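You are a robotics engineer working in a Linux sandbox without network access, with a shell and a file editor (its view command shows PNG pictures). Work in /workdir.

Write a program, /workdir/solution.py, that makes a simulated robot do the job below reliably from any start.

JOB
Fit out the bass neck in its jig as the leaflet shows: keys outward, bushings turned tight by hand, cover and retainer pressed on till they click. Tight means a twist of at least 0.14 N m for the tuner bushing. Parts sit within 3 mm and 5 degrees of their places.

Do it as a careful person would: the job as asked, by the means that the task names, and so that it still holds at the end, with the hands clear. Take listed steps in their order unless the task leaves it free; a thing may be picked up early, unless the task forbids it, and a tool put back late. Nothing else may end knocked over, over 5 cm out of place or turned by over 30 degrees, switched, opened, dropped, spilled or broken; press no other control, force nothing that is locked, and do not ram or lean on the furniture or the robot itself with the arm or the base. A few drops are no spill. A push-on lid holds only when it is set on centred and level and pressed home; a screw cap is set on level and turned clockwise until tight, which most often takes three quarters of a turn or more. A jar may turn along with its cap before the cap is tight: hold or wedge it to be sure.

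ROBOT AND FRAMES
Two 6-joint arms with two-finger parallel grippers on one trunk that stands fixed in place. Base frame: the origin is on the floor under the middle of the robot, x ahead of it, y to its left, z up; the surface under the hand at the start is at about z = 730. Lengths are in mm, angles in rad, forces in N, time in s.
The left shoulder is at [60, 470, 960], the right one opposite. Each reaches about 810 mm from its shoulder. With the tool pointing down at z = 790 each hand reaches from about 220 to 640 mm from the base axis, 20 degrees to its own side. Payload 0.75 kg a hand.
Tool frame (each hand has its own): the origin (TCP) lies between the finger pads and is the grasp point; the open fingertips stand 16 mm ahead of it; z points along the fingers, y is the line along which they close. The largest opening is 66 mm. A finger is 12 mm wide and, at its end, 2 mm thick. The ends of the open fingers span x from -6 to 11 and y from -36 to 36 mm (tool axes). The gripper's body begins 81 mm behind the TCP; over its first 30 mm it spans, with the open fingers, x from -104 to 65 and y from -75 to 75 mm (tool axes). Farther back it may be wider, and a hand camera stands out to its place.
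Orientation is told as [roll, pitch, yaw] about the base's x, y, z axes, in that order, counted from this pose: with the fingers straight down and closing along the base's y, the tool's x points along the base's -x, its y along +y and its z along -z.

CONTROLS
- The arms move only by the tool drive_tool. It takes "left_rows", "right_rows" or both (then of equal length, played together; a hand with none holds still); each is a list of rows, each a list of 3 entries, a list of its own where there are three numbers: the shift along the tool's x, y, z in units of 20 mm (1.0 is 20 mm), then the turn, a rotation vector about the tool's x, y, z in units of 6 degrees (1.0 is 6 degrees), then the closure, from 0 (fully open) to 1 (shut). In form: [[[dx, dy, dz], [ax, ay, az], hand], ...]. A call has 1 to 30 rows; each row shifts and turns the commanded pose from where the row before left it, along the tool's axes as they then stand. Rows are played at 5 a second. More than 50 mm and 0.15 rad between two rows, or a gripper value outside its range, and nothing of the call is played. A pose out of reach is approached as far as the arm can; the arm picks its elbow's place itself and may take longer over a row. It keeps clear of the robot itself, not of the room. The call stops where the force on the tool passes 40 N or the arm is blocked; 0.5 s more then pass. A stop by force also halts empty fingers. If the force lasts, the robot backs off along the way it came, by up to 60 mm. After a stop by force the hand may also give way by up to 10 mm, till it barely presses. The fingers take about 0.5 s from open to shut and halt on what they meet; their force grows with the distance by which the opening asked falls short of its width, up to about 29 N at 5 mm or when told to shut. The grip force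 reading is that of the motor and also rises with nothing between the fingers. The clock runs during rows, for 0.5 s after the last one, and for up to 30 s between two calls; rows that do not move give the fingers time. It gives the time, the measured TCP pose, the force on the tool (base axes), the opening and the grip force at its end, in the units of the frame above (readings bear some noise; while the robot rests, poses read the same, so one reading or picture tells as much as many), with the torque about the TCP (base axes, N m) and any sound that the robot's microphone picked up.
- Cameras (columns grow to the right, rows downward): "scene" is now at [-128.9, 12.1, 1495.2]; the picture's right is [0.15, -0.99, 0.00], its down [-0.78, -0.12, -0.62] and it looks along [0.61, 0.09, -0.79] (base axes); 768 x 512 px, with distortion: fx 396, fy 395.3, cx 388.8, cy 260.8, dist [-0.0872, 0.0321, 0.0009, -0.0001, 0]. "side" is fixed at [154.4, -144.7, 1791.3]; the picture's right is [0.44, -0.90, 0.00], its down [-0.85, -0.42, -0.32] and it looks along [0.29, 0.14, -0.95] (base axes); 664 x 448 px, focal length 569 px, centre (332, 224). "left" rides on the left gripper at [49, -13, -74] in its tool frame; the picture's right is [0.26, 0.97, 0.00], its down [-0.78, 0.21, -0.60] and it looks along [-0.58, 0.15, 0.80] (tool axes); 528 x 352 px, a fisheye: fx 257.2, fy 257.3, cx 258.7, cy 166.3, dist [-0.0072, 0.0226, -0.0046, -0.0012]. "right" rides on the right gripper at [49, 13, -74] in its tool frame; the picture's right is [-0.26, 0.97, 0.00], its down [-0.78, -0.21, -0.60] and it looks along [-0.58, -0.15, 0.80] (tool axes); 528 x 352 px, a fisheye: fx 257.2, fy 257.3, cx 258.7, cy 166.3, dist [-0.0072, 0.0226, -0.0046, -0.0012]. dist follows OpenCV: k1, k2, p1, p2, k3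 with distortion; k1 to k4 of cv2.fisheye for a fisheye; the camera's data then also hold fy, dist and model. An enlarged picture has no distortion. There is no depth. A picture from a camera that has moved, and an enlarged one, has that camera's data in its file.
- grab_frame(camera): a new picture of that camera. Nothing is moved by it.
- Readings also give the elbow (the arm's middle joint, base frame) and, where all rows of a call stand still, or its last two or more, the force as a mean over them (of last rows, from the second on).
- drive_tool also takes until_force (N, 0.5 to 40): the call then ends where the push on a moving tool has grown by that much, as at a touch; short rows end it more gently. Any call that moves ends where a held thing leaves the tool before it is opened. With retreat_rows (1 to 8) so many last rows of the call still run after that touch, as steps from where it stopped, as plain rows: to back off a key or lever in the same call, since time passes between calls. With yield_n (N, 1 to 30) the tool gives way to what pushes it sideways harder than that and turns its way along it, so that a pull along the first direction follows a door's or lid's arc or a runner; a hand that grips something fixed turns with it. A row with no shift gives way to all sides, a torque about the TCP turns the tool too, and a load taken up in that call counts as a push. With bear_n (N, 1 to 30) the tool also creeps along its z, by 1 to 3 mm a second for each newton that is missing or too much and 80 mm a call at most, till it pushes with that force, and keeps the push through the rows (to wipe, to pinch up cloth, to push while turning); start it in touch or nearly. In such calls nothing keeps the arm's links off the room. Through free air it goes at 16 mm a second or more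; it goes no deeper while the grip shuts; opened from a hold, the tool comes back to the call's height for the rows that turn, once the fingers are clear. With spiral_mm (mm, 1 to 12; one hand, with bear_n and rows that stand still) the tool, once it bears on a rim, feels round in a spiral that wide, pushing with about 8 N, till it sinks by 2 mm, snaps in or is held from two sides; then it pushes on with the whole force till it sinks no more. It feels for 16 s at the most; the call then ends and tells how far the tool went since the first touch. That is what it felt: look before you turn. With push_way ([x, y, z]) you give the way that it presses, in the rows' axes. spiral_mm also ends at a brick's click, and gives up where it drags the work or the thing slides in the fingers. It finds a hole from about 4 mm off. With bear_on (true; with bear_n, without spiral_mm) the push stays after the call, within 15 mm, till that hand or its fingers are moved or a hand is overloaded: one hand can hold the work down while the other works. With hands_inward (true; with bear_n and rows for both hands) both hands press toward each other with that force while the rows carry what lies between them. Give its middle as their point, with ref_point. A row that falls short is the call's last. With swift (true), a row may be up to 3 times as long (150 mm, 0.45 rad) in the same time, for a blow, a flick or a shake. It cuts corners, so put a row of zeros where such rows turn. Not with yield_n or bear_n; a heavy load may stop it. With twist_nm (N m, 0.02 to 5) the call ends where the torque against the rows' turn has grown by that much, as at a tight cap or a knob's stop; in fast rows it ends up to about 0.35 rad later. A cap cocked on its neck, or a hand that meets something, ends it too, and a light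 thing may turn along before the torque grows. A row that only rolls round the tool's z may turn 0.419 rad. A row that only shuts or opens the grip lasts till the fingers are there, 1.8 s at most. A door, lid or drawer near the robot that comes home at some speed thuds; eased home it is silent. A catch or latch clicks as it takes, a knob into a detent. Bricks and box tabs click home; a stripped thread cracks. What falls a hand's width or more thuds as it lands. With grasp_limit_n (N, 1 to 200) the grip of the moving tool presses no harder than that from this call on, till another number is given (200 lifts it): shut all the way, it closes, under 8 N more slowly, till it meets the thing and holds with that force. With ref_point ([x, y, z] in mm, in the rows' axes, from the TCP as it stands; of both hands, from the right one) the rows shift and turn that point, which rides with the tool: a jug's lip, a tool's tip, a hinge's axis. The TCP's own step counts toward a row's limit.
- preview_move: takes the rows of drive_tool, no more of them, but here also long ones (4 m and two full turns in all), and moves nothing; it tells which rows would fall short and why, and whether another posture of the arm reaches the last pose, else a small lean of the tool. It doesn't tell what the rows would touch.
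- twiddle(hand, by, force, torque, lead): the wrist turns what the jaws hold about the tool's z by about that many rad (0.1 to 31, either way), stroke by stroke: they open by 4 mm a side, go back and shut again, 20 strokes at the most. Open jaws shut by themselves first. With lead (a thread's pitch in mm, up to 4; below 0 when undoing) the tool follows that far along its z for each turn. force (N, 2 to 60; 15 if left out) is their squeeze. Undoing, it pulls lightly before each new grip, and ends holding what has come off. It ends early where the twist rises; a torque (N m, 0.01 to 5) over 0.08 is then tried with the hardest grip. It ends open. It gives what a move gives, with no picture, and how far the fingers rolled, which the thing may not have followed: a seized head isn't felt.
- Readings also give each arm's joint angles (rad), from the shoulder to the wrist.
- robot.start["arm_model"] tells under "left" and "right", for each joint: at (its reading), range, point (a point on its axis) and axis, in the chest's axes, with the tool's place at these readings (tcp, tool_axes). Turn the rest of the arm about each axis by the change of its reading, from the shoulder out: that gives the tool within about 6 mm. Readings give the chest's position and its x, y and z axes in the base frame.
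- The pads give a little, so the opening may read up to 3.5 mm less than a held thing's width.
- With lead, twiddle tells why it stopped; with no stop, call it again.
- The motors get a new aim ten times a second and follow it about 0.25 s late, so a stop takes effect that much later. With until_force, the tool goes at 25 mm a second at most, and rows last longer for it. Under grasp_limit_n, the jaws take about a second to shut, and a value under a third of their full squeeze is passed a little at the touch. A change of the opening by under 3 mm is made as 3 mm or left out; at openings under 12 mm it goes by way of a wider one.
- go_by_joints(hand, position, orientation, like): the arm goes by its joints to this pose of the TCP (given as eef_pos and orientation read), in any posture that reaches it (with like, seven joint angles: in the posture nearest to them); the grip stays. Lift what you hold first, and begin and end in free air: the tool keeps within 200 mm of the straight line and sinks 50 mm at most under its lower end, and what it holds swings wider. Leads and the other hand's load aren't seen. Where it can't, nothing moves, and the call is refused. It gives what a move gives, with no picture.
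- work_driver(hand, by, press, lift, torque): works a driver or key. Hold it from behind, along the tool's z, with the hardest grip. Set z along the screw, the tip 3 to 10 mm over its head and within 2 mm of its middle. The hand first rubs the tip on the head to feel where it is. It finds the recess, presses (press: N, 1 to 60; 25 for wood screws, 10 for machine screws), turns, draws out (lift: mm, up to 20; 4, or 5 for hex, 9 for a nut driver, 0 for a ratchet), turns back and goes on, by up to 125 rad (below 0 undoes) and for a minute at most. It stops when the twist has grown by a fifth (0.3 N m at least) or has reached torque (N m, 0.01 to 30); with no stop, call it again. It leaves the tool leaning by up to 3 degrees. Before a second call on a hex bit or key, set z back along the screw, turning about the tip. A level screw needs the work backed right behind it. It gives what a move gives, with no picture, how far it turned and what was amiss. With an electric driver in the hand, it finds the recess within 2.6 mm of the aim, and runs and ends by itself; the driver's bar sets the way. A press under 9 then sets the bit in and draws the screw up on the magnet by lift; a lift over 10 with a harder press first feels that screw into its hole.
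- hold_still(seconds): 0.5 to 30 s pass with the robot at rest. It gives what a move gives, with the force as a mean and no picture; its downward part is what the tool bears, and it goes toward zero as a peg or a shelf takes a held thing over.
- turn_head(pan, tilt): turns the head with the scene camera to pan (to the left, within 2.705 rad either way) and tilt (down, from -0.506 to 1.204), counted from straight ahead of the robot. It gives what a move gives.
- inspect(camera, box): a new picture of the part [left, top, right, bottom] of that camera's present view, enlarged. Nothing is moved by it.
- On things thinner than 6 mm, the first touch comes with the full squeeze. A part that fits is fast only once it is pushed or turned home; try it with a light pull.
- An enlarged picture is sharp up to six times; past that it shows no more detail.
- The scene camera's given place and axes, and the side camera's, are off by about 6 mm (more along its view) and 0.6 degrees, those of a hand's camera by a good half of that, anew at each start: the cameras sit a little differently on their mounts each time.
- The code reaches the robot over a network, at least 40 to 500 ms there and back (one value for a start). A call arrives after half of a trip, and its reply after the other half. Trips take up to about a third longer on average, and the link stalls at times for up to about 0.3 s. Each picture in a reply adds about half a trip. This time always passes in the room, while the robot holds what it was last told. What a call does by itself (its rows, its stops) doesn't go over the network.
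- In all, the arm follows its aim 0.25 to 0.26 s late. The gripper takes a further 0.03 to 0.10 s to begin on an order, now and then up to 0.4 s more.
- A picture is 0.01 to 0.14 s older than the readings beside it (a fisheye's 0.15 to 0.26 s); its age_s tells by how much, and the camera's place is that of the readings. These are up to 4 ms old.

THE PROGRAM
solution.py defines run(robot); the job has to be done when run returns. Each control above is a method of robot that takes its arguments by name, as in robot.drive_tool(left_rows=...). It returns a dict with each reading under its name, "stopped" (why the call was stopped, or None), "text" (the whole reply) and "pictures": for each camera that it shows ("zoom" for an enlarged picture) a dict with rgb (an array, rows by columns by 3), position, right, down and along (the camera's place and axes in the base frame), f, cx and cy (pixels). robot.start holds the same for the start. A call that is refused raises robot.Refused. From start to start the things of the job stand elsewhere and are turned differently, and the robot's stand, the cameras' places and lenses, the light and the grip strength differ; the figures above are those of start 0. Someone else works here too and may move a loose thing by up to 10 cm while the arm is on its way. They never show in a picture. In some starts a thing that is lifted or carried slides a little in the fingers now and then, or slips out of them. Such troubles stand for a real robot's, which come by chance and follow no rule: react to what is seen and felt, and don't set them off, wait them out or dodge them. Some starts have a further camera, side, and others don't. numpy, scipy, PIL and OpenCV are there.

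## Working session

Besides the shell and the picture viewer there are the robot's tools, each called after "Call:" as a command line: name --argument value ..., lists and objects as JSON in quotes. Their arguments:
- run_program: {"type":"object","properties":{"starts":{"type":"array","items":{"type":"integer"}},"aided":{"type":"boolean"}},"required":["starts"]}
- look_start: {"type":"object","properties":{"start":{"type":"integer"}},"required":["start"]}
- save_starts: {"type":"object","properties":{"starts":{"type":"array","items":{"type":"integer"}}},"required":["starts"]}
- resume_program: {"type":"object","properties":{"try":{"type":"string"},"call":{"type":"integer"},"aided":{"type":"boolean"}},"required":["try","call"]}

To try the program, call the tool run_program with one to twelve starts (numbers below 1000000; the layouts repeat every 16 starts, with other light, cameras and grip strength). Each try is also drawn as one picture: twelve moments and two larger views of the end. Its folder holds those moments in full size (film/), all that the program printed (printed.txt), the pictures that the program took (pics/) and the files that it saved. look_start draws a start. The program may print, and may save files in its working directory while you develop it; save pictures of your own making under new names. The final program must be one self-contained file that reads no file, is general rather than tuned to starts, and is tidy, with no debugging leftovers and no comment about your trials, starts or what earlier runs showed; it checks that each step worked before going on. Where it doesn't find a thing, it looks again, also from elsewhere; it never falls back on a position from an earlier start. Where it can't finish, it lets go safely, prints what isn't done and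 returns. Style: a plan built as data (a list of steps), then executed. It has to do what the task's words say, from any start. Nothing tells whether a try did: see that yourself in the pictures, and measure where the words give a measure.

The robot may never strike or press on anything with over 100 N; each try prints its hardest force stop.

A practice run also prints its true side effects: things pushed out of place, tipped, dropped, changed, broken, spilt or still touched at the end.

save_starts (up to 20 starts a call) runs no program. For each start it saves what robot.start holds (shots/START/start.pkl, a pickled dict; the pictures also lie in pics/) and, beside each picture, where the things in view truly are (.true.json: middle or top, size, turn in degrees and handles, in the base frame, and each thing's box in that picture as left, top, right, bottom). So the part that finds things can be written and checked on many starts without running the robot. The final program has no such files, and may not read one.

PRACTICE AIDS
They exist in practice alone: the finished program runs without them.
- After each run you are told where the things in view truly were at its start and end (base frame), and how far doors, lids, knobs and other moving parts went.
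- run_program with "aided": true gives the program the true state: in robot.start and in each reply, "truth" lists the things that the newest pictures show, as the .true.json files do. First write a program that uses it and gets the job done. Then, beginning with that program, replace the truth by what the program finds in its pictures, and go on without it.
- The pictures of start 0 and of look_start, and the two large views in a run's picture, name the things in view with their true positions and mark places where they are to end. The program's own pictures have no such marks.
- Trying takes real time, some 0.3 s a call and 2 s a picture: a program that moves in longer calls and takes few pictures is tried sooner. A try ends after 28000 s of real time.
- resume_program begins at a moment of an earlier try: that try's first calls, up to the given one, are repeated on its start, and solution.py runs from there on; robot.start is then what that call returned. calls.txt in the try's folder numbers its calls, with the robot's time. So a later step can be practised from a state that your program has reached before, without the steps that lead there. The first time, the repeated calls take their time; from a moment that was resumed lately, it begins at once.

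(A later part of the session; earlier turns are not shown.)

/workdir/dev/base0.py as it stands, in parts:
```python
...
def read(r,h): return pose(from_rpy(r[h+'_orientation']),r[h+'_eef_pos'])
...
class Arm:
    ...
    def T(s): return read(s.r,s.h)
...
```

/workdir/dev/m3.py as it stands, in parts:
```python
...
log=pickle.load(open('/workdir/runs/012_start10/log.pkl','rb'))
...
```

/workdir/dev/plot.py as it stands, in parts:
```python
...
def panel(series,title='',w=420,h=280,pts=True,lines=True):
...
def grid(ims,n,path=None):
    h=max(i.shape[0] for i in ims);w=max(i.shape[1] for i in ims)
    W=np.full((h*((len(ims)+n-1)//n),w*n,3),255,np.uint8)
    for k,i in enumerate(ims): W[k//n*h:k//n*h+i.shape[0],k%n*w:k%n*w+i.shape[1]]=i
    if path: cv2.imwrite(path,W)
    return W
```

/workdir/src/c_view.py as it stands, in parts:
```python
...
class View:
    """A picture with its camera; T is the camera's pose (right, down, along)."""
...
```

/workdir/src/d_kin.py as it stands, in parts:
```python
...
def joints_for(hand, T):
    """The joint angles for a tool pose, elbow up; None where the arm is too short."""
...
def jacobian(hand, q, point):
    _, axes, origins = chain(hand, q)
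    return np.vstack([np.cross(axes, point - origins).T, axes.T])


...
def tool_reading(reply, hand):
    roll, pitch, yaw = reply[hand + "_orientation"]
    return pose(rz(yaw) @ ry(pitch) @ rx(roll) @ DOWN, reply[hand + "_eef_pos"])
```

View /workdir/start0/pics/000_scene.png

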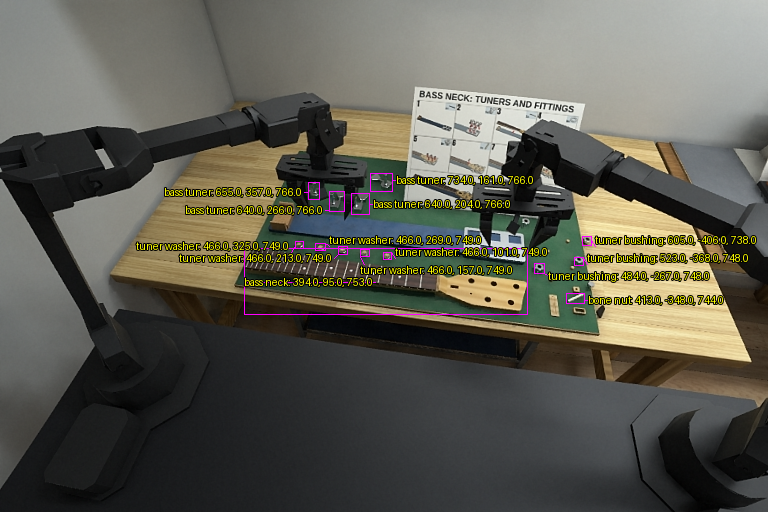

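```bash
cd /workdir && cat dev/lib.py dev/m3.py
```

```text
import glob, pickle, json, time, os, sys
for _f in sorted(glob.glob('/workdir/src/[a-z]_*.py')): exec(compile(open(_f).read(),_f,'exec'))
exec(open('/workdir/dev/plot.py').read())
np.set_printoptions(precision=2,suppress=True,linewidth=200)
def loadpic(f):
    p=json.load(open(f[:-4]+'.json')); p['rgb']=cv2.imread(f)[...,::-1].copy(); return p
def overlay(view,items,others=(),k=1,box=None,txt=None,gamma=1,col=None):
    im=view.rgb[...,::-1].copy()
    if gamma!=1: im=(255*(im/255)**gamma).astype(np.uint8)
    x0=y0=0
    if box is not None:
        x0,y0,x1,y1=[int(b) for b in box]; x0=max(x0,0);y0=max(y0,0); im=im[y0:y1,x0:x1]
    if k!=1: im=cv2.resize(im,None,fx=k,fy=k,interpolation=cv2.INTER_CUBIC)
    for shape,T in items:
        t=Trace(view,shape,T,others,most=3000)
        if not len(t.uv): continue
        s=t.support()
        for u,q in zip(t.uv,s):
            p=((u-(x0,y0)+.5)*k-.5)*16
            cv2.circle(im,(int(p[0]),int(p[1])),10,col or ((255,255,0) if q>.4 else (0,0,255)),-1,cv2.LINE_AA,4)
    if txt: cv2.putText(im,txt,(5,15),0,.5,(0,255,255))
    return im
def bundle(build,par,free,shots,blurs=(4,3,2,1.5,1,1),sig=3.0,verbose=True,shared=None):
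    """build(par)->Shape with a fixed row topology (use RAW rows). shots: list of dict(view,T,cov,others)."""
    par=dict(par); par0=dict(par)
    for s in shots: s.setdefault('prior',s['T'].copy())
    class Fixed:
        counts=None
    orig=Shape.line
    def make(p,record):
        if record: Fixed.counts=[]
        it=iter(Fixed.counts)
        def line(self,a,b,face,other,smooth=False,weight=1.0):
            a,b=np.asarray(a,float),np.asarray(b,float); size=length(b-a)
            if record: n=max(1,int(round(size/self.step))); Fixed.counts.append(n)
            else: n=next(it)
            for k in range(n): self.rows.append(np.r_[a+(b-a)*(k+.5)/n,(b-a)/size,face,other,smooth,weight*size/n])
            return self
        Shape.line=line; done=Shape.done
        raw=[]
        def d(self): raw.append(np.array(self.rows)[:,:3]); return done(self) if record else self
        Shape.done=d
        try: S=build(p)
        finally: Shape.line=orig; Shape.done=done
        return S,raw[-1]
    from scipy.spatial import cKDTree
    n=len(free)
    for blur in blurs:
        S,raw=make(par,True); tree=cKDTree(raw)
        dP=np.stack([(make({**par,k:par[k]+.01},False)[1]-raw)/.01 for k in free],-1) if n else np.zeros(raw.shape+(0,))
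        trs=[]
        for s in shots:
            for v in s.get('views',[s.get('view')]):
                t=Trace(v,S,s['T'],s.get('others',()),most=1500).search(2.5*blur+2)
                if not len(t.uv): continue
                idx=tree.query(t.points)[1]
                Jp=np.einsum('ni,nik->nk',t.jacobian[:,:3]@s['T'][:3,:3],dP[idx]); trs.append(([id(x) for x in shots].index(id(s)),t,Jp))
        m=0 if shared is None else len(shared); N=n+6*len(shots)+m; x=np.zeros(N)
        for _ in range(6):
            H=np.zeros((N,N)); b=np.zeros(N)
            H[:n,:n]+=np.eye(n)/sig**2; b[:n]+=(np.array([par0[k]-par[k] for k in free])-x[:n])/sig**2
            for j,s in enumerate(shots):
                sl=slice(n+6*j,n+6*j+6); F=np.linalg.inv(s['cov']); ix=np.r_[n+6*j+np.arange(6),N-m+np.arange(m)]; A=np.c_[np.eye(6),-s['G']] if m else np.eye(6)
                H[np.ix_(ix,ix)]+=A.T@F@A; b[ix]+=A.T@F@(gap(s['T'],s['prior'])-A@x[ix])
            if m: H[N-m:,N-m:]+=np.diag(1/shared**2); b[N-m:]-=x[N-m:]/shared**2
            for j,t,Jp in trs:
                ix=np.r_[np.arange(n),n+6*j+np.arange(6)]; J=np.c_[Jp,t.jacobian]
                miss,sure=t.pull(J@x[ix],np.hypot(blur,.15*t.scale)); w=sure*t.span/12/(.15*blur**2+(.1*t.scale)**2)
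                H[np.ix_(ix,ix)]+=J.T@(J*w[:,None]); b[ix]+=J.T@(w*miss)
            x+=np.linalg.solve(H,b)
        for i,k in enumerate(free): par[k]+=x[i]
        for j,s in enumerate(shots): s['T']=nudged(s['T'],x[n+6*j:n+6*j+6])
    sd=np.sqrt(np.diag(np.linalg.inv(H)))
    if verbose: print(' '.join(f'{k}={par[k]:.2f}±{sd[i]:.2f}' for i,k in enumerate(free)))
    return par,build(par)
def ortho(view,T,x0,x1,y0,y1,z,k,step=10,gamma=1):
    Xs,Ys=np.meshgrid(x1-(np.arange((x1-x0)*k)+.5)/k,y1-(np.arange((y1-y0)*k)+.5)/k,indexing='ij')
    uv=view.project(apply(T,np.stack([Xs,Ys,Xs*0+z],-1))).astype(np.float32)
    a=cv2.remap(view.rgb,uv[...,0],uv[...,1],cv2.INTER_CUBIC)[...,::-1].copy()
    if gamma!=1: a=(255*(a/255)**gamma).astype(np.uint8)
    for x in range(x0,x1+1,step): cv2.putText(a,str(x),(2,int((x1-x)*k)+4),0,.35,(0,255,255))
    for y in range(y0,y1+1,step): cv2.putText(a,str(y),(int((y1-y)*k)-14,12),0,.3,(0,255,255))
    for x in range(x0,x1+1,step):
        for y in range(y0,y1+1,step): cv2.circle(a,(int((y1-y)*k),int((x1-x)*k)),1,(0,0,255),-1)
    return a
def ray(view,uv):
    from scipy.optimize import least_squares
    r=least_squares(lambda a: view.pixels(np.r_[a,1.])-uv,np.zeros(2)); return view.T[:3,:3]@unit(np.r_[r.x,1])
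def crop(view,box,k,gamma=1,step=20):
    x0,y0,x1,y1=box; im=view.rgb[y0:y1,x0:x1,::-1]; im=(255*(im/255)**gamma).astype(np.uint8)
    im=cv2.resize(im,None,fx=k,fy=k,interpolation=cv2.INTER_CUBIC)
    xs=range(-(-x0//step)*step,x1,step); ys=range(-(-y0//step)*step,y1,step)
    for x in xs: cv2.putText(im,str(x),(int((x-x0+.5)*k)-10,12),0,.35,(0,255,255))
    for y in ys: cv2.putText(im,str(y),(2,int((y-y0+.5)*k)+4),0,.35,(0,255,255))
    for x in xs:
        for y in ys: cv2.circle(im,(int((x-x0+.5)*k),int((y-y0+.5)*k)),1,(0,0,255),-1)
    return im
def triangulate(obs):
    A=np.zeros((3,3)); b=np.zeros(3); R=[]
    for v,uv in obs:
        d=ray(v,np.array(uv,float)); M=np.eye(3)-np.outer(d,d); A+=M; b+=M@v.eye; R.append((M,v.eye))
    p=np.linalg.solve(A,b); return p,[round(length(M@(p-e)),2) for M,e in R]
exec(open('/workdir/dev/lib.py').read())
log=pickle.load(open('/workdir/runs/012_start10/log.pkl','rb'))
K=at(294,95,740)
P=dict(cx=145,bw=37,pw=46,by1=315,py0=-329,py1=-177,bz=10,pz=14,fx=23,fy=-202,ny=-235,pitch=52,ky=15.85,kx=13.35,r=6,
  hz=15,hw=42,hy0=-330.5,hy3=-312,hy1=-178,hy4=-203,hy2=-146,hw2=23,hr=7.3,hx=23,hfy=-200,hny=-238,rx=-13,ry=-200,rr=2.2,sy=-162,sl=9.2,sw=3.8,hcr=7,
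  ny0=-125,ny1=-119,nw=22.5,ew=30.5,ey=329.5,fz=25,ry1=-128,rz=23,sz=20,scale=864,frz=25.6,frw=1.1,dr=3,
  mz=0,f0=-119,lw=22.5,mx0=-60,mx1=400,my0=-487,my1=333,
  cy0=262,cy1=307,cz=25,cw=32,wy0=264.5,wy1=304.5,wo=38,wz=40,wz1=36,wi=35,
  tx=-3,ty=-393,tl=28.5,tw=9,tz=5,tl2=23,tw2=3,bx=46,by=-448,bh=7,bz2=10,gx=65,gy=-392,gp=88,gx2=109,gy2=-448,gr=4,gz=8,
  wx=72,wy=6,wp=56,wr=10.5,wt=10,pr=5,ptz=11)
def kit(p):
    globals().update({'_'+k:v for k,v in p.items()})
    S=Shape(2.5)
    S.prism(rectangle(_mx0,_mx1,_my0,_my1),-10,_mz,(0,0,.5))
    S.prism(rectangle(_cx-_bw,_cx+_bw,_py1-10,_by1,6),0,_bz,(0,0,1))
    S.prism(rectangle(_cx-_pw,_cx+_pw,_py0,_py1,_r),0,_pz,(0,0,1))
    for x,y in [(_fx,_fy-k*_pitch) for k in range(3)]+[(-_fx,_ny-k*_pitch) for k in range(2)]:
        S.mark(rectangle(_cx+x-_kx,_cx+x+_kx,y-_ky,y+_ky),_pz)
    S.prism(rectangle(_cx-_cw-1,_cx+_cw+1,_cy0,_cy1),_bz,_cz,(.5,.5,1))
    for s in (1,-1):
        o=np.array([[_cw,_bz],[_wo,_bz],[_wo,_wz],[_wi,_wz],[_cw,_wz1]])
        R=lambda y:np.c_[_cx+s*o[:,0],o[:,0]*0+y,o[:,1]]
        S.loft(*((R(_wy1),R(_wy0)) if s>0 else (R(_wy0),R(_wy1))))
    S.prism(rectangle(_tx-_tl,_tx+_tl,_ty-_tw,_ty+_tw,2),0,_tz,(0,0,1)).mark(rectangle(_tx-_tl2,_tx+_tl2,_ty-_tw2,_ty+_tw2),_tz)
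    S.prism(rectangle(_bx-_bh,_bx+_bh,_by-_bh,_by+_bh,2),0,_bz2,(0,0,1))
    for x,y in [(_gx+k*_gp,_gy) for k in range(3)]+[(_gx2+k*_gp,_gy2) for k in range(2)]: S.prism(circle(_gr,x,y,12),0,_gz,(0,.5,1))
    for k in range(5):
        S.prism(circle(_wr,_wx,_wy+k*_wp),_wt-2,_wt,(0,0,1)).prism(circle(_pr,_wx,_wy+k*_wp,12),_wt,_ptz,(0,0,1))
    a=rounded([[-_hw,_hy3],[_hw,_hy0],[_hw,_hy1],[-_hw,_hy4]],_hcr)[:10]
    S.prism(np.vstack([a,[[_hw,_hy1],[_hw2,_hy2],[-_hw2,_hy2],[-_hw,_hy4]]]),0,_hz,(0,0,1))
    for x,y in [(_hx,_hfy-k*_pitch) for k in range(3)]+[(-_hx,_hny-k*_pitch) for k in range(2)]: S.mark(circle(_hr,x,y),_hz)
    S.mark(circle(_rr,_rx,_ry,12),_hz); S.mark(rectangle(-_sw,_sw,_sy-_sl,_sy+_sl),_hz)
    S.prism(np.array([[-_nw,_ny1],[_nw,_ny1],[_ew,_ey],[-_ew,_ey]]),0,_fz,(0,0,.5))
    S.loft(ring(rectangle(-_hw2,_hw2,_hy2,_ny0),_hz-.01),ring(rectangle(-_lw,_lw,_ry1,_ny0),_rz),(0,.7,.7))
    S.prism(rectangle(-_lw,_lw,_ny0-1,_ny1+1),0,_sz,(0,0,.5))
    S.line((-22,_ny0+.01,_sz+.01),(22,_ny0+.01,_sz+.01),Z,Z,weight=.3).line((-22,_ny1-.01,_sz+.01),(22,_ny1-.01,_sz+.01),Z,Z,weight=.3)
    fr=_f0+_scale*(1-2**(-np.arange(25)/12))
    for k in range(1,22):
        w=_nw+(_ew-_nw)*(fr[k]-_ny1)/(_ey-_ny1)-1
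        if 1:
          for s in (1,-1): S.line((-w,fr[k]+s*_frw,_fz+_frz),(w,fr[k]+s*_frw,_fz+_frz),Z,Z,weight=.4)
    return S.done()
FRETS=False
def fingers(w):
    S=Shape(1.5)
    for s in (1,-1):
        R=lambda x0,x1,y0,y1,z:ring(rectangle(x0,x1,*sorted((s*(w/2+y0),s*(w/2+y1)))),z)
        S.loft(R(-23,18,5.5,27,-40),R(-2.8,7.6,0,.7,16),(0,1,1)).loft(R(-30,26,7,30,-81),R(-30,26,5.5,27,-40),(0,0,0))
    return S.done()
FI=fingers(66)
def view(i):
    l=log[i]; v=View(l['pic']); v.hand=l['cam']; v.tool=v.T@inv(mount(v.hand)); v.q=joints_for(v.hand,v.tool)
    if 'FT' in globals():
        for _,_,c in FI.solids:
            p=apply(inv(v.T)@v.tool@FT[v.hand],c); p[:,2]=np.maximum(p[:,2],5)
            cv2.fillConvexPoly(v.blind,cv2.convexHull(np.clip(v.pixels(p),-3000,3000).astype(np.int32)),1)
        v.blind=cv2.dilate(v.blind,np.ones((7,7)))
    return v
def fit_fingers():
    out={}
    for h,ids in (('right',(16,17,32,33)),('left',(162,163,164,165))):
        vs=[view(i) for i in ids]
        for v in vs: v.T=mount(h)
        out[h]=max((refine(vs,FI,pose(None,d),np.eye(4),spread(2.5,2.5,.3,.3)) for d in itertools.product((-3,0,3),repeat=3)),key=lambda f:f.score).T
    return out
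def features(v):
    c=v.eye; J=jacobian(v.hand,v.q,c); T,axes,org=chain(v.hand,v.q)
    R=v.tool[:3,:3]; M=np.zeros((6,6)); M[:3,:3]=R; M[3:,3:]=R
    masses=[(.8,(org[1]+org[2])/2,2),(.9,(org[2]+org[3])/2,3),(.9,apply(T,(-8,0,-115)),6)]
    tau=np.zeros(6)
    for m,p,n in masses: tau[:n]+=(np.cross(p-org[:n],(0,0,-9.81*m/1000))*axes[:n]).sum(1)
    return np.c_[J,J*tau,M,np.eye(6)[:,:3]],tau
SD=np.r_[[.03]*6,[.001,.002,.002,.005,.005,.005],[4]*3,[.008]*3,[1]*3]
if __name__=='__main__':
    FT=fit_fingers(); print({h:gap(np.eye(4),T) for h,T in FT.items()})
    S=kit(P); out={}; ims=[]
    for h,order in (('right',list(range(16,96,2))),('left',list(range(162,178,2))+list(range(96,162,2)))):
        x=np.zeros(len(SD)); C=np.diag(SD**2); rng=np.random.default_rng(0)
        for n,i in enumerate(order):
            v=view(i); F,tau=features(v); N=spread(1,1,.3,.3); Cv=F@C@F.T+N
            cam=nudged(v.T,F@x); T0=v.T@inv(cam)@K; Ck=carried(Cv,v.eye,T0[:3,3])
            fs=[refine([v],S,nudged(T0,rng.multivariate_normal(np.zeros(6),Ck)*(k>0)*.8),T0,Ck*4,blurs=(12,8,4,2,1) if n<2 else (6,3,1.5,1)) for k in range(25 if n<2 else 4)]
            f=max(fs,key=lambda f:f.score); e=gap(v.T,K@inv(f.T)@v.T); R=carried(f.cov,f.T[:3,3],v.eye)+N
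            r=e-F@x; G=C@F.T@np.linalg.inv(F@C@F.T+R); x=x+G@r; C=C-G@F@C
            print(i,log[i]['tag'],round(f.score,2),round(f.span),r*[1,1,1,57,57,57]); out[i]=f.T
            if n%5==0: ims.append(overlay(v,[(S,f.T)],txt=str(i)))
        print(x[:12]*57.3,x[12:])
    pickle.dump((out,FT),open('/tmp/m3.pkl','wb')); grid(ims,3,'/tmp/a.png')
```

```bash
cd /workdir && cat dev/base0.py dev/m5.py dev/m6.py dev/k12.py solution.py dev/plot.py; ls runs; ls runs/004_start0 runs/004_start0/pics
```

```text
import os, pickle, time
import cv2
import numpy as np
from scipy.spatial.transform import Rotation

def rot(v): return Rotation.from_rotvec(v).as_matrix()
def rotvec(R): return Rotation.from_matrix(R).as_rotvec()
def rx(a): c,s=np.cos(a),np.sin(a); return np.array([[1,0,0],[0,c,-s],[0,s,c]])
def ry(a): c,s=np.cos(a),np.sin(a); return np.array([[c,0,s],[0,1,0],[-s,0,c]])
def rz(a): c,s=np.cos(a),np.sin(a); return np.array([[c,-s,0],[s,c,0],[0,0,1]])
def pose(R=None,p=(0,0,0)):
    T=np.eye(4)
    if R is not None: T[:3,:3]=R
    T[:3,3]=p
    return T
def inv(T): return pose(T[:3,:3].T,-T[:3,:3].T@T[:3,3])
DOWN=np.diag([-1.,1,-1])
def from_rpy(o): return rz(o[2])@ry(o[1])@rx(o[0])@DOWN
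SIDE={'left':-1,'right':1}
UP=np.array([59.55,0,300.]); FORE=300.; HAND=199.7
def fk(h,q):
    s=SIDE[h]
    R=rz(s*q[0])@ry(q[1]); p=np.array([60,-470.*s,960])+R@UP
    R=R@ry(q[2]); p=p+R[:,2]*FORE
    R=R@rz(s*q[3])@ry(q[4])@rz(s*q[5])
    return pose(R,p+R[:,2]*HAND)
def ik(h,T):
    s=SIDE[h]
    w=T[:3,3]-T[:3,2]*HAND-np.array([60,-470.*s,960])
    a=np.arctan2(w[1],w[0]); r=np.hypot(w[0],w[1]); L=np.linalg.norm(UP); b=np.arctan2(UP[0],UP[2])
    c=(r*r+w[2]**2-L*L-FORE**2)/(2*L*FORE)
    if abs(c)>1: return None
    e=np.arccos(c)
    q2=np.arctan2(r,w[2])-np.arctan2(FORE*np.sin(e),L+FORE*np.cos(e))-b
    q4=e+b
    M=(rz(a)@ry(q2+q4)).T@T[:3,:3]
    return np.array([s*a,q2,q4,s*np.arctan2(M[1,2],M[0,2]),np.arccos(np.clip(M[2,2],-1,1)),s*np.arctan2(M[2,1],-M[2,0])])
def read(r,h): return pose(from_rpy(r[h+'_orientation']),r[h+'_eef_pos'])
def tool(p,yaw=0,tilt=0): return pose(rz(yaw)@ry(-tilt)@DOWN,p)
def rows_between(A,B,g,mm=40,rad=0.13):
    v=rotvec(A[:3,:3].T@B[:3,:3]); d=B[:3,3]-A[:3,3]
    n=max(1,int(np.ceil(max(np.linalg.norm(d)/mm,np.linalg.norm(v)/rad))))
    return [[list((A[:3,:3]@rot(v*i/n)).T@d/n/20),list(v/n/np.radians(6)),g] for i in range(n)]
class Arm:
    def __init__(s,robot,h):
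        s.robot=robot; s.h=h; s.r=robot.start; s.cmd=read(s.r,h); s.g=0.
    def go(s,T,g=None,mm=40,rad=0.13,wait=1,**kw):
        if g is not None: s.g=g
        rows=rows_between(s.cmd,T,s.g,mm,rad)+[[[0,0,0],[0,0,0],s.g]]*wait
        for i in range(0,len(rows),30):
            s.r=s.robot.drive_tool(**{s.h+'_rows':rows[i:i+30]},**kw)
        s.cmd=T.copy()
        return s.r
    @property
    def T(s): return read(s.r,s.h)
np.set_printoptions(precision=2,suppress=True,linewidth=200)
class Cam:
    def __init__(s,p,T=None):
        s.T=pose(np.array([p['right'],p['down'],p['along']]).T,p['position']) if T is None else T
        U,_,V=np.linalg.svd(s.T[:3,:3]); s.T[:3,:3]=U@V
        s.f=np.array([p['f'],p.get('fy',p['f'])]); s.c=np.array([p['cx'],p['cy']]); s.model=p.get('model'); s.k=np.array(p.get('dist',[0]*5)); s.rgb=p.get('rgb')
    def pix(s,C):
        if s.model=='fisheye':
            r=np.hypot(C[...,0],C[...,1])+1e-9; t=np.arctan2(r,C[...,2]); t2=t*t; k=s.k
            return C[...,:2]*(t*(1+t2*(k[0]+t2*(k[1]+t2*(k[2]+t2*k[3]))))/r)[...,None]*s.f+s.c
        u=C[...,:2]/C[...,2:]
        if s.model=='radial':
            k=s.k; x,y=u[...,0],u[...,1]; r2=x*x+y*y; g=1+r2*(k[0]+r2*(k[1]+r2*k[4]))
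            u=np.stack([x*g+2*k[2]*x*y+k[3]*(r2+2*x*x),y*g+k[2]*(r2+2*y*y)+2*k[3]*x*y],-1)
        return u*s.f+s.c
    def project(s,P): return s.pix((np.asarray(P,float)-s.T[:3,3])@s.T[:3,:3])
    def ray(s,uv):
        u=(np.asarray(uv,float)-s.c)/s.f
        if s.model=='fisheye':
            d=np.linalg.norm(u,axis=-1,keepdims=True)+1e-12; t=d.copy(); k=s.k
            for _ in range(8): t2=t*t; t=d/(1+t2*(k[0]+t2*(k[1]+t2*(k[2]+t2*k[3]))))
            C=np.concatenate([u/d*np.sin(t),np.cos(t)],-1)
        else:
            C=np.concatenate([u,np.ones_like(u[...,:1])],-1)
            if s.model=='radial':
                for _ in range(10): C[...,:2]-=(s.pix(C)-uv)/s.f
        C=C/np.linalg.norm(C,axis=-1,keepdims=True)
        return C@s.T[:3,:3].T
    def onz(s,uv,z):
        d=s.ray(uv); return s.T[:3,3]+d*((z-s.T[2,3])/d[...,2])[...,None]
    def ortho(s,x0,x1,y0,y1,z,k):
        X,Y=np.meshgrid(np.arange(x1,x0,-1/k),np.arange(y1,y0,-1/k),indexing='ij')
        uv=s.project(np.stack([X,Y,X*0+z],-1)).astype(np.float32)
        return cv2.remap(s.rgb,uv[...,0],uv[...,1],cv2.INTER_CUBIC)
def loadpic(f):
    import json
    p=json.load(open(f[:-4]+'.json')); p['rgb']=cv2.imread(f)[...,::-1].copy(); return p
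exec(open('/workdir/dev/k12.py').read())
def bar(r,y,z,x0,x1,n=12):
    c=circle(r,y,z,n); return np.c_[np.full(n,x0),c],np.c_[np.full(n,x1),c]
def tuner(p):
    globals().update({'_'+k:v for k,v in p.items()})
    S=Shape(1.5)
    S.prism(circle(_R,n=32),0,_h,(.3,.3,1)).prism(rectangle(-_bx,_bx,-_by1,-_by0,2.5),0,_h,(.3,.3,1))
    S.prism(circle(_cr),_h,_cz,(.3,0,.5)).prism(circle(_pr),_cz,_pz,(0,1,0))
    S.loft(ring(circle(_hr),_hz0),ring(circle(_hr),_hz),(0,1,.5)).loft(ring(circle(_hr),_hz),ring(circle(_tr),_tz),(0,0,1))
    S.prism(circle(3.6),_pz,_hz0,(0,0,0))
    S.loft(*bar(_sr,-_sy,_sz,_s1,_k0+1),(0,.5,0)).loft(*bar(_s0r,-_sy,_sz,_bx-1,_s1),(0,.5,.3))
    S.prism(rounded(np.array([[_k0,-_w0],[_k1,-_w1],[_k2,-_w2],[_k2,_w2],[_k1,_w1],[_k0,_w0]])-(0,_sy),3),_kz0,_kz,(.2,0,1))
    return S.done()
PT=dict(R=12.8,h=15.2,bx=12.8,by0=5,by1=17.9,cr=6.8,cz=18.5,pr=4.6,pz=40,hr=4.6,hz0=47,hz=50,tr=3.6,tz=51.5,sr=2.5,sy=11,sz=9,s1=17,s0r=4,k0=32.3,k1=47,k2=55.5,w0=6.9,w1=15,w2=12,kz0=6.5,kz=11.5)
def gather(P,ids,r=170):
    vs=[]
    for i in ids:
        v=kview(i)
        if length(v.eye-P)<r and v.within(v.project(P),15): vs.append(v); v.i=i
    return vs
def show(S,shots,r,n=12):
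    ims=[]
    for s in shots:
        c=apply(s["T"],S.corners.mean(0))
        for v in sorted([v for v in s['views'] if v.model is None],key=lambda v:length(v.eye-c))[:-(-n//len(shots))]:
            b,sc=around(v,c,r); ims.append(overlay(v,[(S,s['T'])],k=380/(2*r*sc),box=b,gamma=.7,txt=str(v.i)))
    return ims[:n]
if __name__=='__main__':
    shots=[]
    for x,y,yaw in ((546,362,173),(622,368,3),(540,266,-90),(540,204,-90),(626,178,173)):
        T=at(x-294,y-95,0,(yaw+90)*DEG)@at(-21.5,6.5,0)
        shots.append(dict(views=gather(apply(T,(10,0,20)),range(96,178),250),T=T,cov=spread(2,.05,.1,2))); print(len(shots[-1]['views']))
    PT,S=bundle(tuner,PT,[k for k in PT if k not in("pz","hz0","sr","sz","hr","hz")],shots,blurs=(5,4,3,2,1.5,1.2),sig=1.5)
    for s in shots: print(gap(s['prior'],s['T'])*[1,1,1,57,57,57],rate(s['views'],S,s['T']))
    grid(show(S,shots,42,10),4,'/tmp/a.png')
exec(open('/workdir/dev/m5.py').read().split("if __name__=='__main__':\n    shots")[0])
def G(p): globals().update({'_'+k:v for k,v in p.items()}); return Shape(1.)
def hexagon(af): a=np.arange(6)*np.pi/3; return af/np.sqrt(3)*np.c_[np.cos(a),np.sin(a)]
def bushing(p):
    S=G(p); return S.prism(circle(_tr),0,_z0,(.5,.5,0)).prism(hexagon(_af),_z0,_z1,(.5,.3,1)).prism(circle(_cr),_z1,_z2,(0,0,1)).mark(circle(_br),_z2).done()
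def nut(p):
    S=G(p); S.prism(rectangle(-_l,_l,-_w,_w),0,_h,(.5,.5,1))
    for k in range(-2,3): S.line((k*_g,-_w,_h),(k*_g,_w,_h),Z,Z,weight=.01)
    return S.done()
def cover(p):
    S=G(p); return S.prism(rounded([[-_w0,-_l],[_w0,-_l],[_w1,_l],[-_w1,_l]],_r),_z0,_z1,(1,0,1)).done()
def retainer(p):
    S=G(p); return S.prism(circle(_pr,n=12),0,_z0,(.5,1,0)).prism(circle(_r),_z0,_z1,(1,1,1)).loft(ring(circle(_r),_z1),ring(circle(_r2),_z2),(0,0,1)).done()
ids=range(16,96); ims=[]
shots=[]
for x,y,z,yaw in ((385,-323,0,-72),(415,-405,-10,21),(445,-332,0,-158),(485,-402,-10,-1)):
    T=at(x-294,y-95,z,yaw*DEG); shots.append(dict(views=gather(apply(T,(0,0,15)),ids,200),T=T,cov=spread(2,.05,.1,2)))
p,S=bundle(bushing,dict(tr=6.3,z0=10,af=19,z1=16,cr=9.2,z2=17,br=5),'tr z0 af z1 cr z2 br'.split(),shots,blurs=(4,3,2,1.5,1.2),sig=1.); ims+=show(S,shots,16,4)
T=at(72,-259,0,104*DEG); shots=[dict(views=gather(apply(T,(0,0,5)),list(ids)+list(range(162,178)),200),T=T,cov=spread(2,.05,.1,2))]
p,S=bundle(nut,dict(l=22.5,w=2.5,h=9,g=9),'l w h'.split(),shots,blurs=(4,3,2,1.5,1.2),sig=1.); ims+=show(S,shots,28,4)
c,e=triangulate([(kview(61),(228,215)),(kview(71),(383,346))]); print(c,e)
T=at(c[0],c[1],0); shots=[dict(views=gather(c,ids,200),T=T,cov=spread(2,.05,.1,2))]
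p,S=bundle(cover,dict(w0=7,w1=11,l=16,r=3,z0=c[2]-3,z1=c[2]),'w0 w1 l r z0 z1'.split(),shots,blurs=(8,6,4,3,2,1.5,1.2),sig=1.); ims+=show(S,shots,22,4); print(shots[0]['T'])
c,e=triangulate([(kview(85),(385.5,443)),(kview(65),(267,395))]); print(c,e)
T=at(c[0],c[1],-10); shots=[dict(views=gather(c,ids,200),T=T,cov=spread(2,.05,.1,2))]
h=c[2]+10
p,S=bundle(retainer,dict(pr=2,z0=h-7,r=7,z1=h-1,r2=6,z2=h),'pr z0 r z1 r2 z2'.split(),shots,blurs=(4,3,2,1.5,1.2),sig=1.); ims+=show(S,shots,16,4)
grid(ims,4,'/tmp/a.png')
src=open('/workdir/dev/m3.py').read().split("if __name__")[0]; exec(src)
_,FT=pickle.load(open('/workdir/dev/m3.pkl','rb')); PK,out=pickle.load(open('/workdir/dev/P012.pkl','rb'))
def kview(i):
    v=view(i); v.T=inv(out[i//2*2])@v.T; return v
def around(v,P,r):
    u=v.project(P); s=length(v.project(np.asarray(P)+v.T[:3,0])-u); return (u[0]-r*s,u[1]-r*s,u[0]+r*s,u[1]+r*s),s
exec(open('/workdir/dev/base0.py').read())
def run(robot):
    log=[]; rng=np.random.default_rng(1)
    n=[t for t in robot.start['truth'] if t['name']=='bass neck'][0]['centre']; n=np.array([n[0],n[1],740.])
    A={'right':Arm(robot,'right'),'left':Arm(robot,'left')}
    def shot(tag,cam,box=None):
        r=robot.grab_frame(camera=cam) if box is None else robot.inspect(camera=cam,box=[int(round(b)) for b in box])
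        p=list(r['pictures'].values())[0]
        a=A.get(cam)
        log.append(dict(tag=tag,cam=cam,pic=p,r=a and {k:v for k,v in a.r.items() if k not in('pictures','text')},cmd=a and a.cmd.copy()))
        return Cam(p)
    A['left'].go(tool([300,600,950])); A['right'].go(tool([300,-640,950]))
    robot.turn_head(pan=0.0,tilt=0.95)
    S=shot('scene','scene')
    for x in (20,190,330):
        for y in (-480,-280,-80,120,320):
            u=S.project(n+(x,y,0)); shot('tile','scene',[u[0]-64,u[1]-43,u[0]+64,u[1]+43])
    def ok(h,T):
        q=ik(h,T)
        if q is None or q[2]<0.5 or abs(q[3])>2.0 or not 0.4<q[4]<2.1 or abs(q[5])>2.8: return False
        for c in ([-104,-75,-81],[-104,75,-81],[-104,75,-160],[-104,-75,-160],[65,75,-81],[65,-75,-81],[0,0,-200]):
            P=T[:3,:3]@c+T[:3,3]-n
            if P[2]<75: return False
            if P[0]>245 and -420<P[1]<30: return False
        return True
    plan={'right':[('plate',(145,-250,55),8),('head',(0,-260,55),5),('nutslot',(0,-135,58),7),('hold',(0,-420,42),8),('pegs',(110,-420,45),6),('out',(60,-520,45),3),('lane',(72,-60,60),3)],
          'left':[('washer',(72,120,48),6),('neck',(0,120,62),5),('heel',(0,300,62),5),('cradle',(145,290,75),7),('tuner',(246,200,78),10),('plate',(130,-200,70),5),('lane',(72,-60,60),3)]}
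    for h in plan:
        a=A[h]; last=0
        for tag,P,m in plan[h]:
            Ts=[]
            for k in range(3000):
                yaw=rng.uniform(-2.6,2.6); tilt=rng.uniform(-0.1,0.6); p=n+P+np.r_[rng.uniform(-25,25,2),rng.uniform(0,12)]
                T=tool(p,yaw,tilt)
                if ok(h,T): Ts.append((yaw,tilt,p))
                if len(Ts)==m: break
            for yaw,tilt,p in sorted(Ts,key=lambda t:t[0],reverse=bool(last>0)):
                a.go(pose(a.cmd[:3,:3],np.r_[a.cmd[:2,3],n[2]+110]),wait=0)
                if abs(yaw-last)>1.5: a.go(tool(np.r_[(p[:2]+a.cmd[:2,3])/2,n[2]+110],(yaw+last)/2,0.2),wait=0)
                a.go(tool(np.r_[p[:2],n[2]+110],yaw,tilt),wait=0); a.go(tool(p,yaw,tilt),wait=6); last=yaw
                if a.r['stopped']: print(tag,a.r['text'][:300])
                shot(tag,h); shot(tag,h,[259-90,20,259+90,200])
        a.go(pose(a.cmd[:3,:3],np.r_[a.cmd[:2,3],n[2]+150]),wait=0)
        a.go(tool([300,-SIDE[h]*620,950]))
    pickle.dump(log,open('log.pkl','wb')); print(len(log))
import numpy as np, cv2
COL=[(0,0,255),(0,160,0),(255,0,0),(0,160,220),(200,0,200),(160,160,0),(0,0,0)]
def panel(series,title='',w=420,h=280,pts=True,lines=True):
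    im=np.full((h,w,3),255,np.uint8)
    X=np.concatenate([np.asarray(s[0],float) for s in series]);Y=np.concatenate([np.asarray(s[1],float) for s in series])
    x0,x1,y0,y1=np.nanmin(X),np.nanmax(X),np.nanmin(Y),np.nanmax(Y)
    if x1==x0:x1+=1
    if y1==y0:y1+=1
    f=lambda x,y:(int(45+(x-x0)/(x1-x0)*(w-55)),int(h-20-(y-y0)/(y1-y0)*(h-40)))
    def ticks(a,b):
        s=10**np.floor(np.log10((b-a)/4)); s*=[k for k in(1,2,5,10) if (b-a)/(s*k)<9][0]
        return np.arange(np.ceil(a/s)*s,b+1e-9,s)
    for t in ticks(x0,x1): cv2.line(im,f(t,y0),f(t,y1),(225,)*3); cv2.putText(im,f'{t:.4g}',(f(t,y0)[0]-10,h-5),0,.35,(0,0,0))
    for t in ticks(y0,y1): cv2.line(im,f(x0,t),f(x1,t),(225,)*3); cv2.putText(im,f'{round(t,6):.4g}',(2,f(x0,t)[1]+3),0,.35,(0,0,0))
    for k,s in enumerate(series):
        P=np.array([f(x,y) for x,y in zip(s[0],s[1]) if np.isfinite(x+y)])
        if lines: cv2.polylines(im,[P],False,COL[k%7],1,cv2.LINE_AA)
        if pts:
            for p in P: cv2.circle(im,tuple(map(int,p)),2,COL[k%7],-1)
    cv2.putText(im,title,(50,13),0,.45,(0,0,0))
    return im
def grid(ims,n,path=None):
    h=max(i.shape[0] for i in ims);w=max(i.shape[1] for i in ims)
    W=np.full((h*((len(ims)+n-1)//n),w*n,3),255,np.uint8)
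    for k,i in enumerate(ims): W[k//n*h:k//n*h+i.shape[0],k%n*w:k%n*w+i.shape[1]]=i
    if path: cv2.imwrite(path,W)
    return W
002_start1
003_start0
004_start0
004_start1
004_start2
004_start3
004_start4
004_start5
004_start6
004_start7
005_start10
005_start11
005_start12
005_start13
005_start14
005_start15
005_start8
005_start9
006_start0
007_start0
008_start0
009_start0
010_start5
011_start5
012_start10
runs/004_start0:
calls.txt
film
film.png
pics
printed.txt
solution.py

runs/004_start0/pics:
000_left.json
000_left.png
000_right.json
000_right.png
000_scene.json
000_scene.png
000_side.json
000_side.png
005_scene.json
005_scene.png
006_zoom.json
006_zoom.png
007_zoom.json
007_zoom.png
008_zoom.json
008_zoom.png
```

```bash
cd /workdir && cat > /tmp/v.py <<'E'
exec(open('/workdir/dev/k12.py').read())
v=View(log[0]['pic'])
ims=[cv2.resize(View(log[i]['pic']).rgb[...,::-1],None,fx=.5,fy=.5,interpolation=cv2.INTER_AREA) for i in (15,14,13,12,11,10,9,8,7,6,5,4,3,2,1)]
grid(ims,5,'/tmp/a.png')
E
python3 /tmp/v.py; ls runs/003_start0/pics; cat runs/004_start0/solution.py
```

```text
000_left.json
000_left.png
000_right.json
000_right.png
000_scene.json
000_scene.png
000_side.json
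000_side.png
003_scene.json
003_scene.png
004_side.json
004_side.png
005_zoom.json
005_zoom.png
006_zoom.json
006_zoom.png
007_zoom.json
007_zoom.png
008_zoom.json
008_zoom.png
009_zoom.json
009_zoom.png
010_zoom.json
010_zoom.png
011_zoom.json
011_zoom.png
012_zoom.json
012_zoom.png
014_zoom.json
014_zoom.png
015_zoom.json
015_zoom.png
016_zoom.json
016_zoom.png
017_zoom.json
017_zoom.png
018_zoom.json
018_zoom.png
019_zoom.json
019_zoom.png
020_zoom.json
020_zoom.png
021_zoom.json
021_zoom.png
022_zoom.json
022_zoom.png
024_zoom.json
024_zoom.png
025_zoom.json
025_zoom.png
026_zoom.json
026_zoom.png
import numpy as np, cv2
def proj(p, P):
    d=np.array(P)-p['position']
    c=np.array([d@p['right'],d@p['down'],d@p['along']])
    K=np.array([[p['f'],0,p['cx']],[0,p['fy'],p['cy']],[0,0,1]])
    return cv2.projectPoints(c[None],np.zeros(3),np.zeros(3),K,p['dist'])[0][0,0]
def run(robot):
    s = robot.start
    n=[t for t in s['truth'] if t['name']=='bass neck'][0]['centre']
    n=np.array([n[0],n[1],740.])
    r = robot.go_by_joints(hand='left', position=[260, 640, 1050], orientation=[0,0,0])
    r = robot.go_by_joints(hand='right', position=[260, -680, 1050], orientation=[0,0,0])
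    r = robot.turn_head(pan=float(np.arctan2(n[1]-50,n[0]+250)), tilt=0.9)
    p = robot.grab_frame(camera='scene')['pictures']['scene']
    for c,h in (((0,-440,0),(110,130)),((170,-440,0),(110,130)),((290,160,0),(110,250))):
        pts=np.array([proj(p,n+c+np.array([a*h[0],b*h[1],0])) for a in(-1,1) for b in (-1,1)])
        robot.inspect(camera='scene', box=[int(x) for x in (*pts.min(0),*pts.max(0))])
```

View /tmp/a.png

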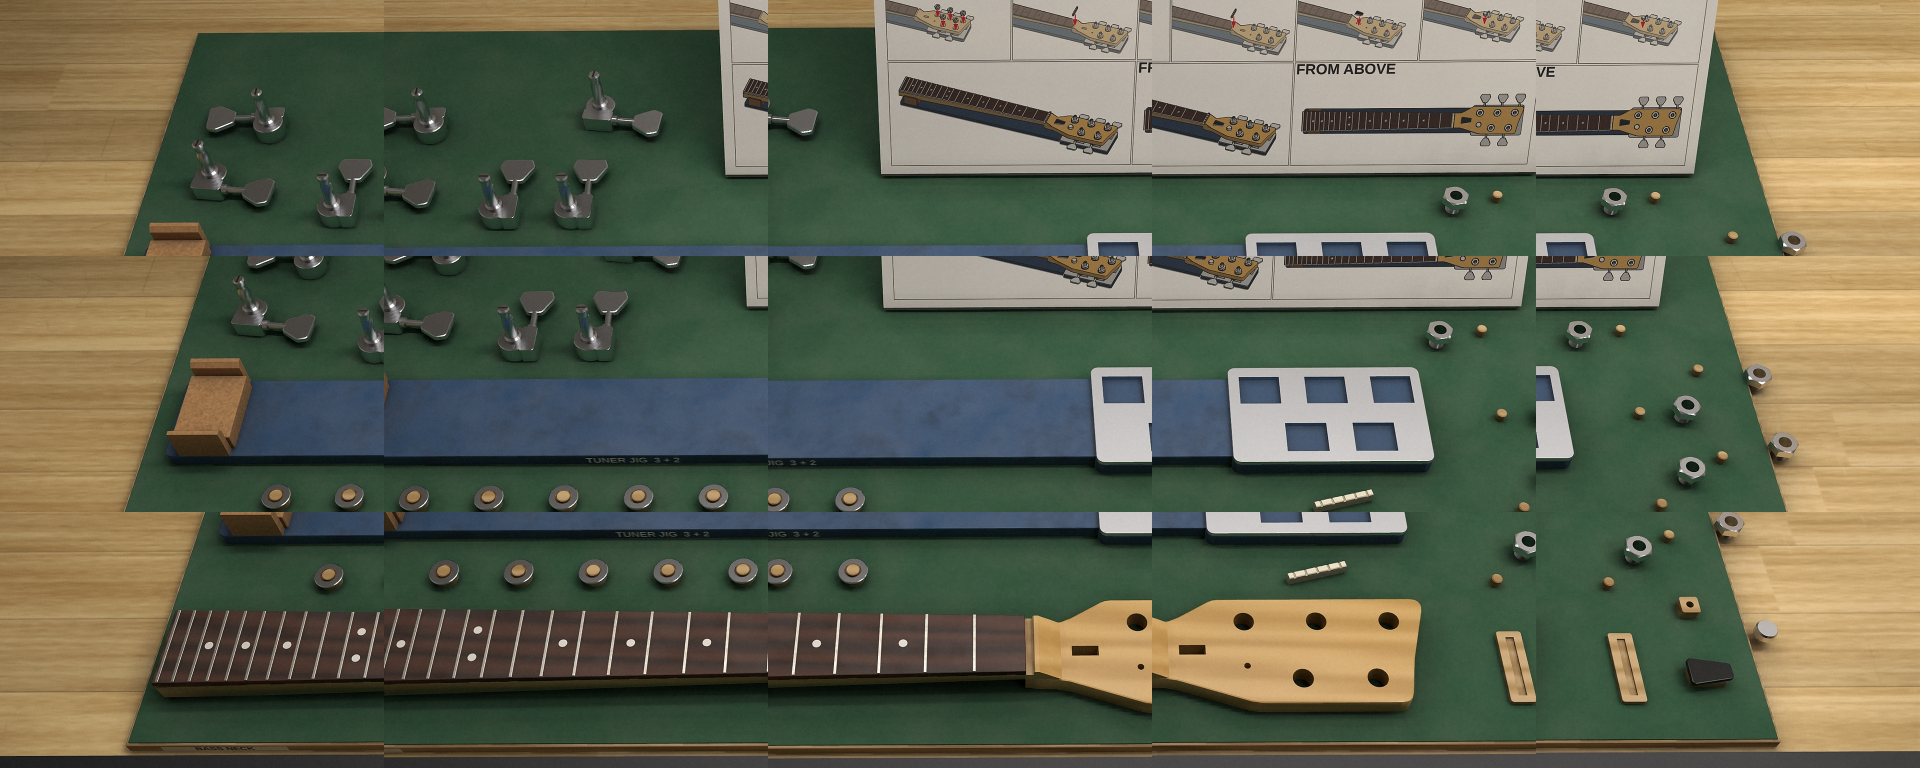

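```bash
cd /workdir && cat > /tmp/k.py <<'E'
exec(open('/workdir/dev/lib.py').read())
log=pickle.load(open('/workdir/runs/012_start10/log.pkl','rb'))
ims=[]
for h in ('right','left'):
    D=[];Tq=[]
    for l in log[16::2]:
        if l['cam']!=h: continue
        r=l['r']; q=np.delete(r[h+'_joint angles'],2); T=tool_reading(r,h); q=joints_for(h,T); qc=joints_for(h,l['cmd'])
        J=jacobian(h,q,T[:3,3]); w=np.r_[np.array(r.get(h+'_mean force',r[h+'_ft_force']))/1000,r[h+'_moment']]
        D.append(qc-q); Tq.append(J.T@w)
    D=np.array(D);Tq=np.array(Tq)
    for j in range(6):
        A=np.c_[D[:,j],np.ones(len(D))]; c=np.linalg.lstsq(A,Tq[:,j],rcond=None)[0]
        print(h,j,c,np.std(Tq[:,j]-A@c).round(3),np.std(Tq[:,j]).round(3))
        ims.append(panel([(D[:,j]*1000,Tq[:,j])],f'{h} {j}',w=300,h=220,lines=False))
grid(ims,6,'/tmp/a.png'); print(log[16]['r'])
E
python3 /tmp/k.py; ls -l --time-style=full-iso runs/00[45]_start*/solution.py runs/00[45]_start*/film.png | awk '{print $7,$9}'; ls runs/006_start0 runs/007_start0 runs/008_start0 runs/009_start0 runs/011_start5
```

```text
right 0 [ 1.43 -0.02] 0.093 0.093
right 1 [-4.22 -0.95] 0.217 0.218
right 2 [ 3.31 -0.82] 0.189 0.19
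right 3 [-2.43 -0.05] 0.077 0.081
right 4 [ 2.13 -0.04] 0.119 0.119
right 5 [-0.62 -0.  ] 0.022 0.023
left 0 [ 5.86 -0.01] 0.162 0.163
left 1 [14.36 -1.18] 0.288 0.305
left 2 [-4.51 -0.97] 0.484 0.487
left 3 [-0.66  0.01] 0.09 0.09
left 4 [ 4.58 -0.16] 0.328 0.329
left 5 [-0.06 -0.  ] 0.027 0.027
{'stopped': None, 't': 19.0, 'left_eef_pos': [300.1, 598.0, 948.0], 'left_orientation': [-0.019, -0.005, 0.003], 'left_ft_force': [-2.1, -1.1, -0.8], 'left_mean force': [-2.2, -1.77, -0.25], 'left_moment': [0.08, 0.01, 0.0], 'left_gripper_width': 66.0, 'left_finger_force': 0.1, 'left_joint angles': [-0.503, -0.206, 0.0, 2.18, 0.021, 1.171, -0.51], 'left_elbow': [57.0, 469.1, 1265.9], 'right_eef_pos': [426.4, -128.4, 804.4], 'right_orientation': [0.012, -0.274, -0.824], 'right_ft_force': [1.0, 1.8, 2.3], 'right_mean force': [0.94, 0.97, 2.21], 'right_moment': [-0.12, 0.09, -0.06], 'right_gripper_width': 66.0, 'right_finger_force': 0.2, 'right_joint angles': [0.859, 0.717, 0.0, 1.379, -0.311, 1.086, 1.831], 'right_elbow': [218.0, -287.1, 1147.0], "right joints allow a turn about the tool's z of": [1.222, -4.887], 'chest position': [-0.2, 0.0, 960.0], 'chest axes': [[1.0, 0.0, 0.0], [0.0, 1.0, 0.0], [0.0, 0.0, 1.0]], 'head pan, tilt': [-0.002, 0.949], 'truth': [{'name': 'bass neck', 'centre': [294.0, 95.0, 753.0], 'size': [659.0, 84.0, 26.0], 'yaw': -90.0, 'tilt': 0, 'foot_top_z': [740.0, 766.0]}, {'name': 'bass tuner', 'centre': [546.0, 362.0, 766.0], 'size': [39.0, 69.0, 52.0], 'yaw': 173.0, 'tilt': 0, 'foot_top_z': [740.0, 791.0]}, {'name': 'tuner washer', 'centre': [366.0, 325.0, 749.0], 'size': [21.0, 21.0, 2.0], 'yaw': -90.0, 'tilt': 0, 'foot_top_z': [748.0, 750.0]}, {'name': 'bass tuner', 'centre': [622.0, 368.0, 766.0], 'size': [39.0, 69.0, 52.0], 'yaw': 3.0, 'tilt': 0, 'foot_top_z':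 [740.0, 791.0]}, {'name': 'tuner washer', 'centre': [366.0, 269.0, 749.0], 'size': [21.0, 21.0, 2.0], 'yaw': -90.0, 'tilt': 0, 'foot_top_z': [748.0, 750.0]}, {'name': 'bass tuner', 'centre': [540.0, 266.0, 766.0], 'size': [39.0, 69.0, 52.0], 'yaw': -90.0, 'tilt': 0, 'foot_top_z': [740.0, 791.0]}, {'name': 'tuner washer', 'centre': [366.0, 213.0, 749.0], 'size': [21.0, 21.0, 2.0], 'yaw': -90.0, 'tilt': 0, 'foot_top_z': [748.0, 750.0]}, {'name': 'bass tuner', 'centre': [540.0, 204.0, 766.0], 'size': [39.0, 69.0, 52.0], 'yaw': -90.0, 'tilt': 0, 'foot_top_z': [740.0, 791.0]}, {'name': 'tuner washer', 'centre': [366.0, 157.0, 749.0], 'size': [21.0, 21.0, 2.0], 'yaw': -90.0, 'tilt': 0, 'foot_top_z': [748.0, 750.0]}, {'name': 'bass tuner', 'centre': [626.0, 178.0, 766.0], 'size': [39.0, 69.0, 52.0], 'yaw': 173.0, 'tilt': 0, 'foot_top_z': [740.0, 791.0]}, {'name': 'tuner washer', 'centre': [366.0, 101.0, 749.0], 'size': [21.0, 21.0, 2.0], 'yaw': -90.0, 'tilt': 0, 'foot_top_z': [748.0, 750.0]}, {'name': 'bone nut', 'centre': [366.0, -164.0, 744.0], 'size': [5.0, 45.0, 9.0], 'yaw': 14.0, 'tilt': 0, 'foot_top_z': [740.0, 749.0]}, {'name': 'tuner bushing', 'centre': [385.0, -323.0, 748.0], 'size': [22.0, 19.0, 17.0], 'yaw': -72.0, 'tilt': 0, 'foot_top_z': [740.0, 757.0]}, {'name': 'tuner bushing', 'centre': [415.0, -405.0, 738.0], 'size': [22.0, 19.0, 17.0], 'yaw': 21.0, 'tilt': 0, 'foot_top_z': [730.0, 747.0]}, {'name': 'tuner bushing', 'centre': [445.0, -332.0, 748.0], 'size': [22.0, 19.0, 17.0], 'yaw': -158.0, 'tilt': 0, 'foot_top_z': [740.0, 757.0]}, {'name': 'tuner bushing', 'centre': [485.0, -402.0, 738.0], 'size': [22.0, 19.0, 17.0], 'yaw': -1.0, 'tilt': 0, 'foot_top_z': [730.0, 747.0]}]}
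00:00:00.000000000 runs/004_start0/film.png
00:05:30.213342452 runs/004_start0/solution.py
00:00:00.000000000 runs/004_start1/film.png
00:05:29.195662878 runs/004_start1/solution.py
00:00:00.000000000 runs/004_start2/film.png
00:05:28.523640948 runs/004_start2/solution.py
00:00:00.000000000 runs/004_start3/film.png
00:05:29.915464920 runs/004_start3/solution.py
00:00:00.000000000 runs/004_start4/film.png
00:05:15.388964447 runs/004_start4/solution.py
00:00:00.000000000 runs/004_start5/film.png
00:05:15.147046483 runs/004_start5/solution.py
00:00:00.000000000 runs/004_start6/film.png
00:05:14.401532250 runs/004_start6/solution.py
00:00:00.000000000 runs/004_start7/film.png
00:05:15.594704802 runs/004_start7/solution.py
00:00:00.000000000 runs/005_start10/film.png
00:06:09.612592544 runs/005_start10/solution.py
00:00:00.000000000 runs/005_start11/film.png
00:06:06.839815866 runs/005_start11/solution.py
00:00:00.000000000 runs/005_start12/film.png
00:06:09.395464761 runs/005_start12/solution.py
00:00:00.000000000 runs/005_start13/film.png
00:06:30.107769229 runs/005_start13/solution.py
00:00:00.000000000 runs/005_start14/film.png
00:06:33.762550467 runs/005_start14/solution.py
00:00:00.000000000 runs/005_start15/film.png
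00:06:33.119053305 runs/005_start15/solution.py
00:00:00.000000000 runs/005_start8/film.png
00:06:08.929613456 runs/005_start8/solution.py
00:00:00.000000000 runs/005_start9/film.png
00:06:34.069433695 runs/005_start9/solution.py
runs/006_start0:
calls.txt
film
film.png
pics
printed.txt
solution.py

runs/007_start0:
calls.txt
film
film.png
log.pkl
pics
printed.txt
solution.py

runs/008_start0:
calls.txt
film
film.png
pics
printed.txt
solution.py

runs/009_start0:
calls.txt
film
film.png
log.pkl
pics
printed.txt
solution.py

runs/011_start5:
pics
```

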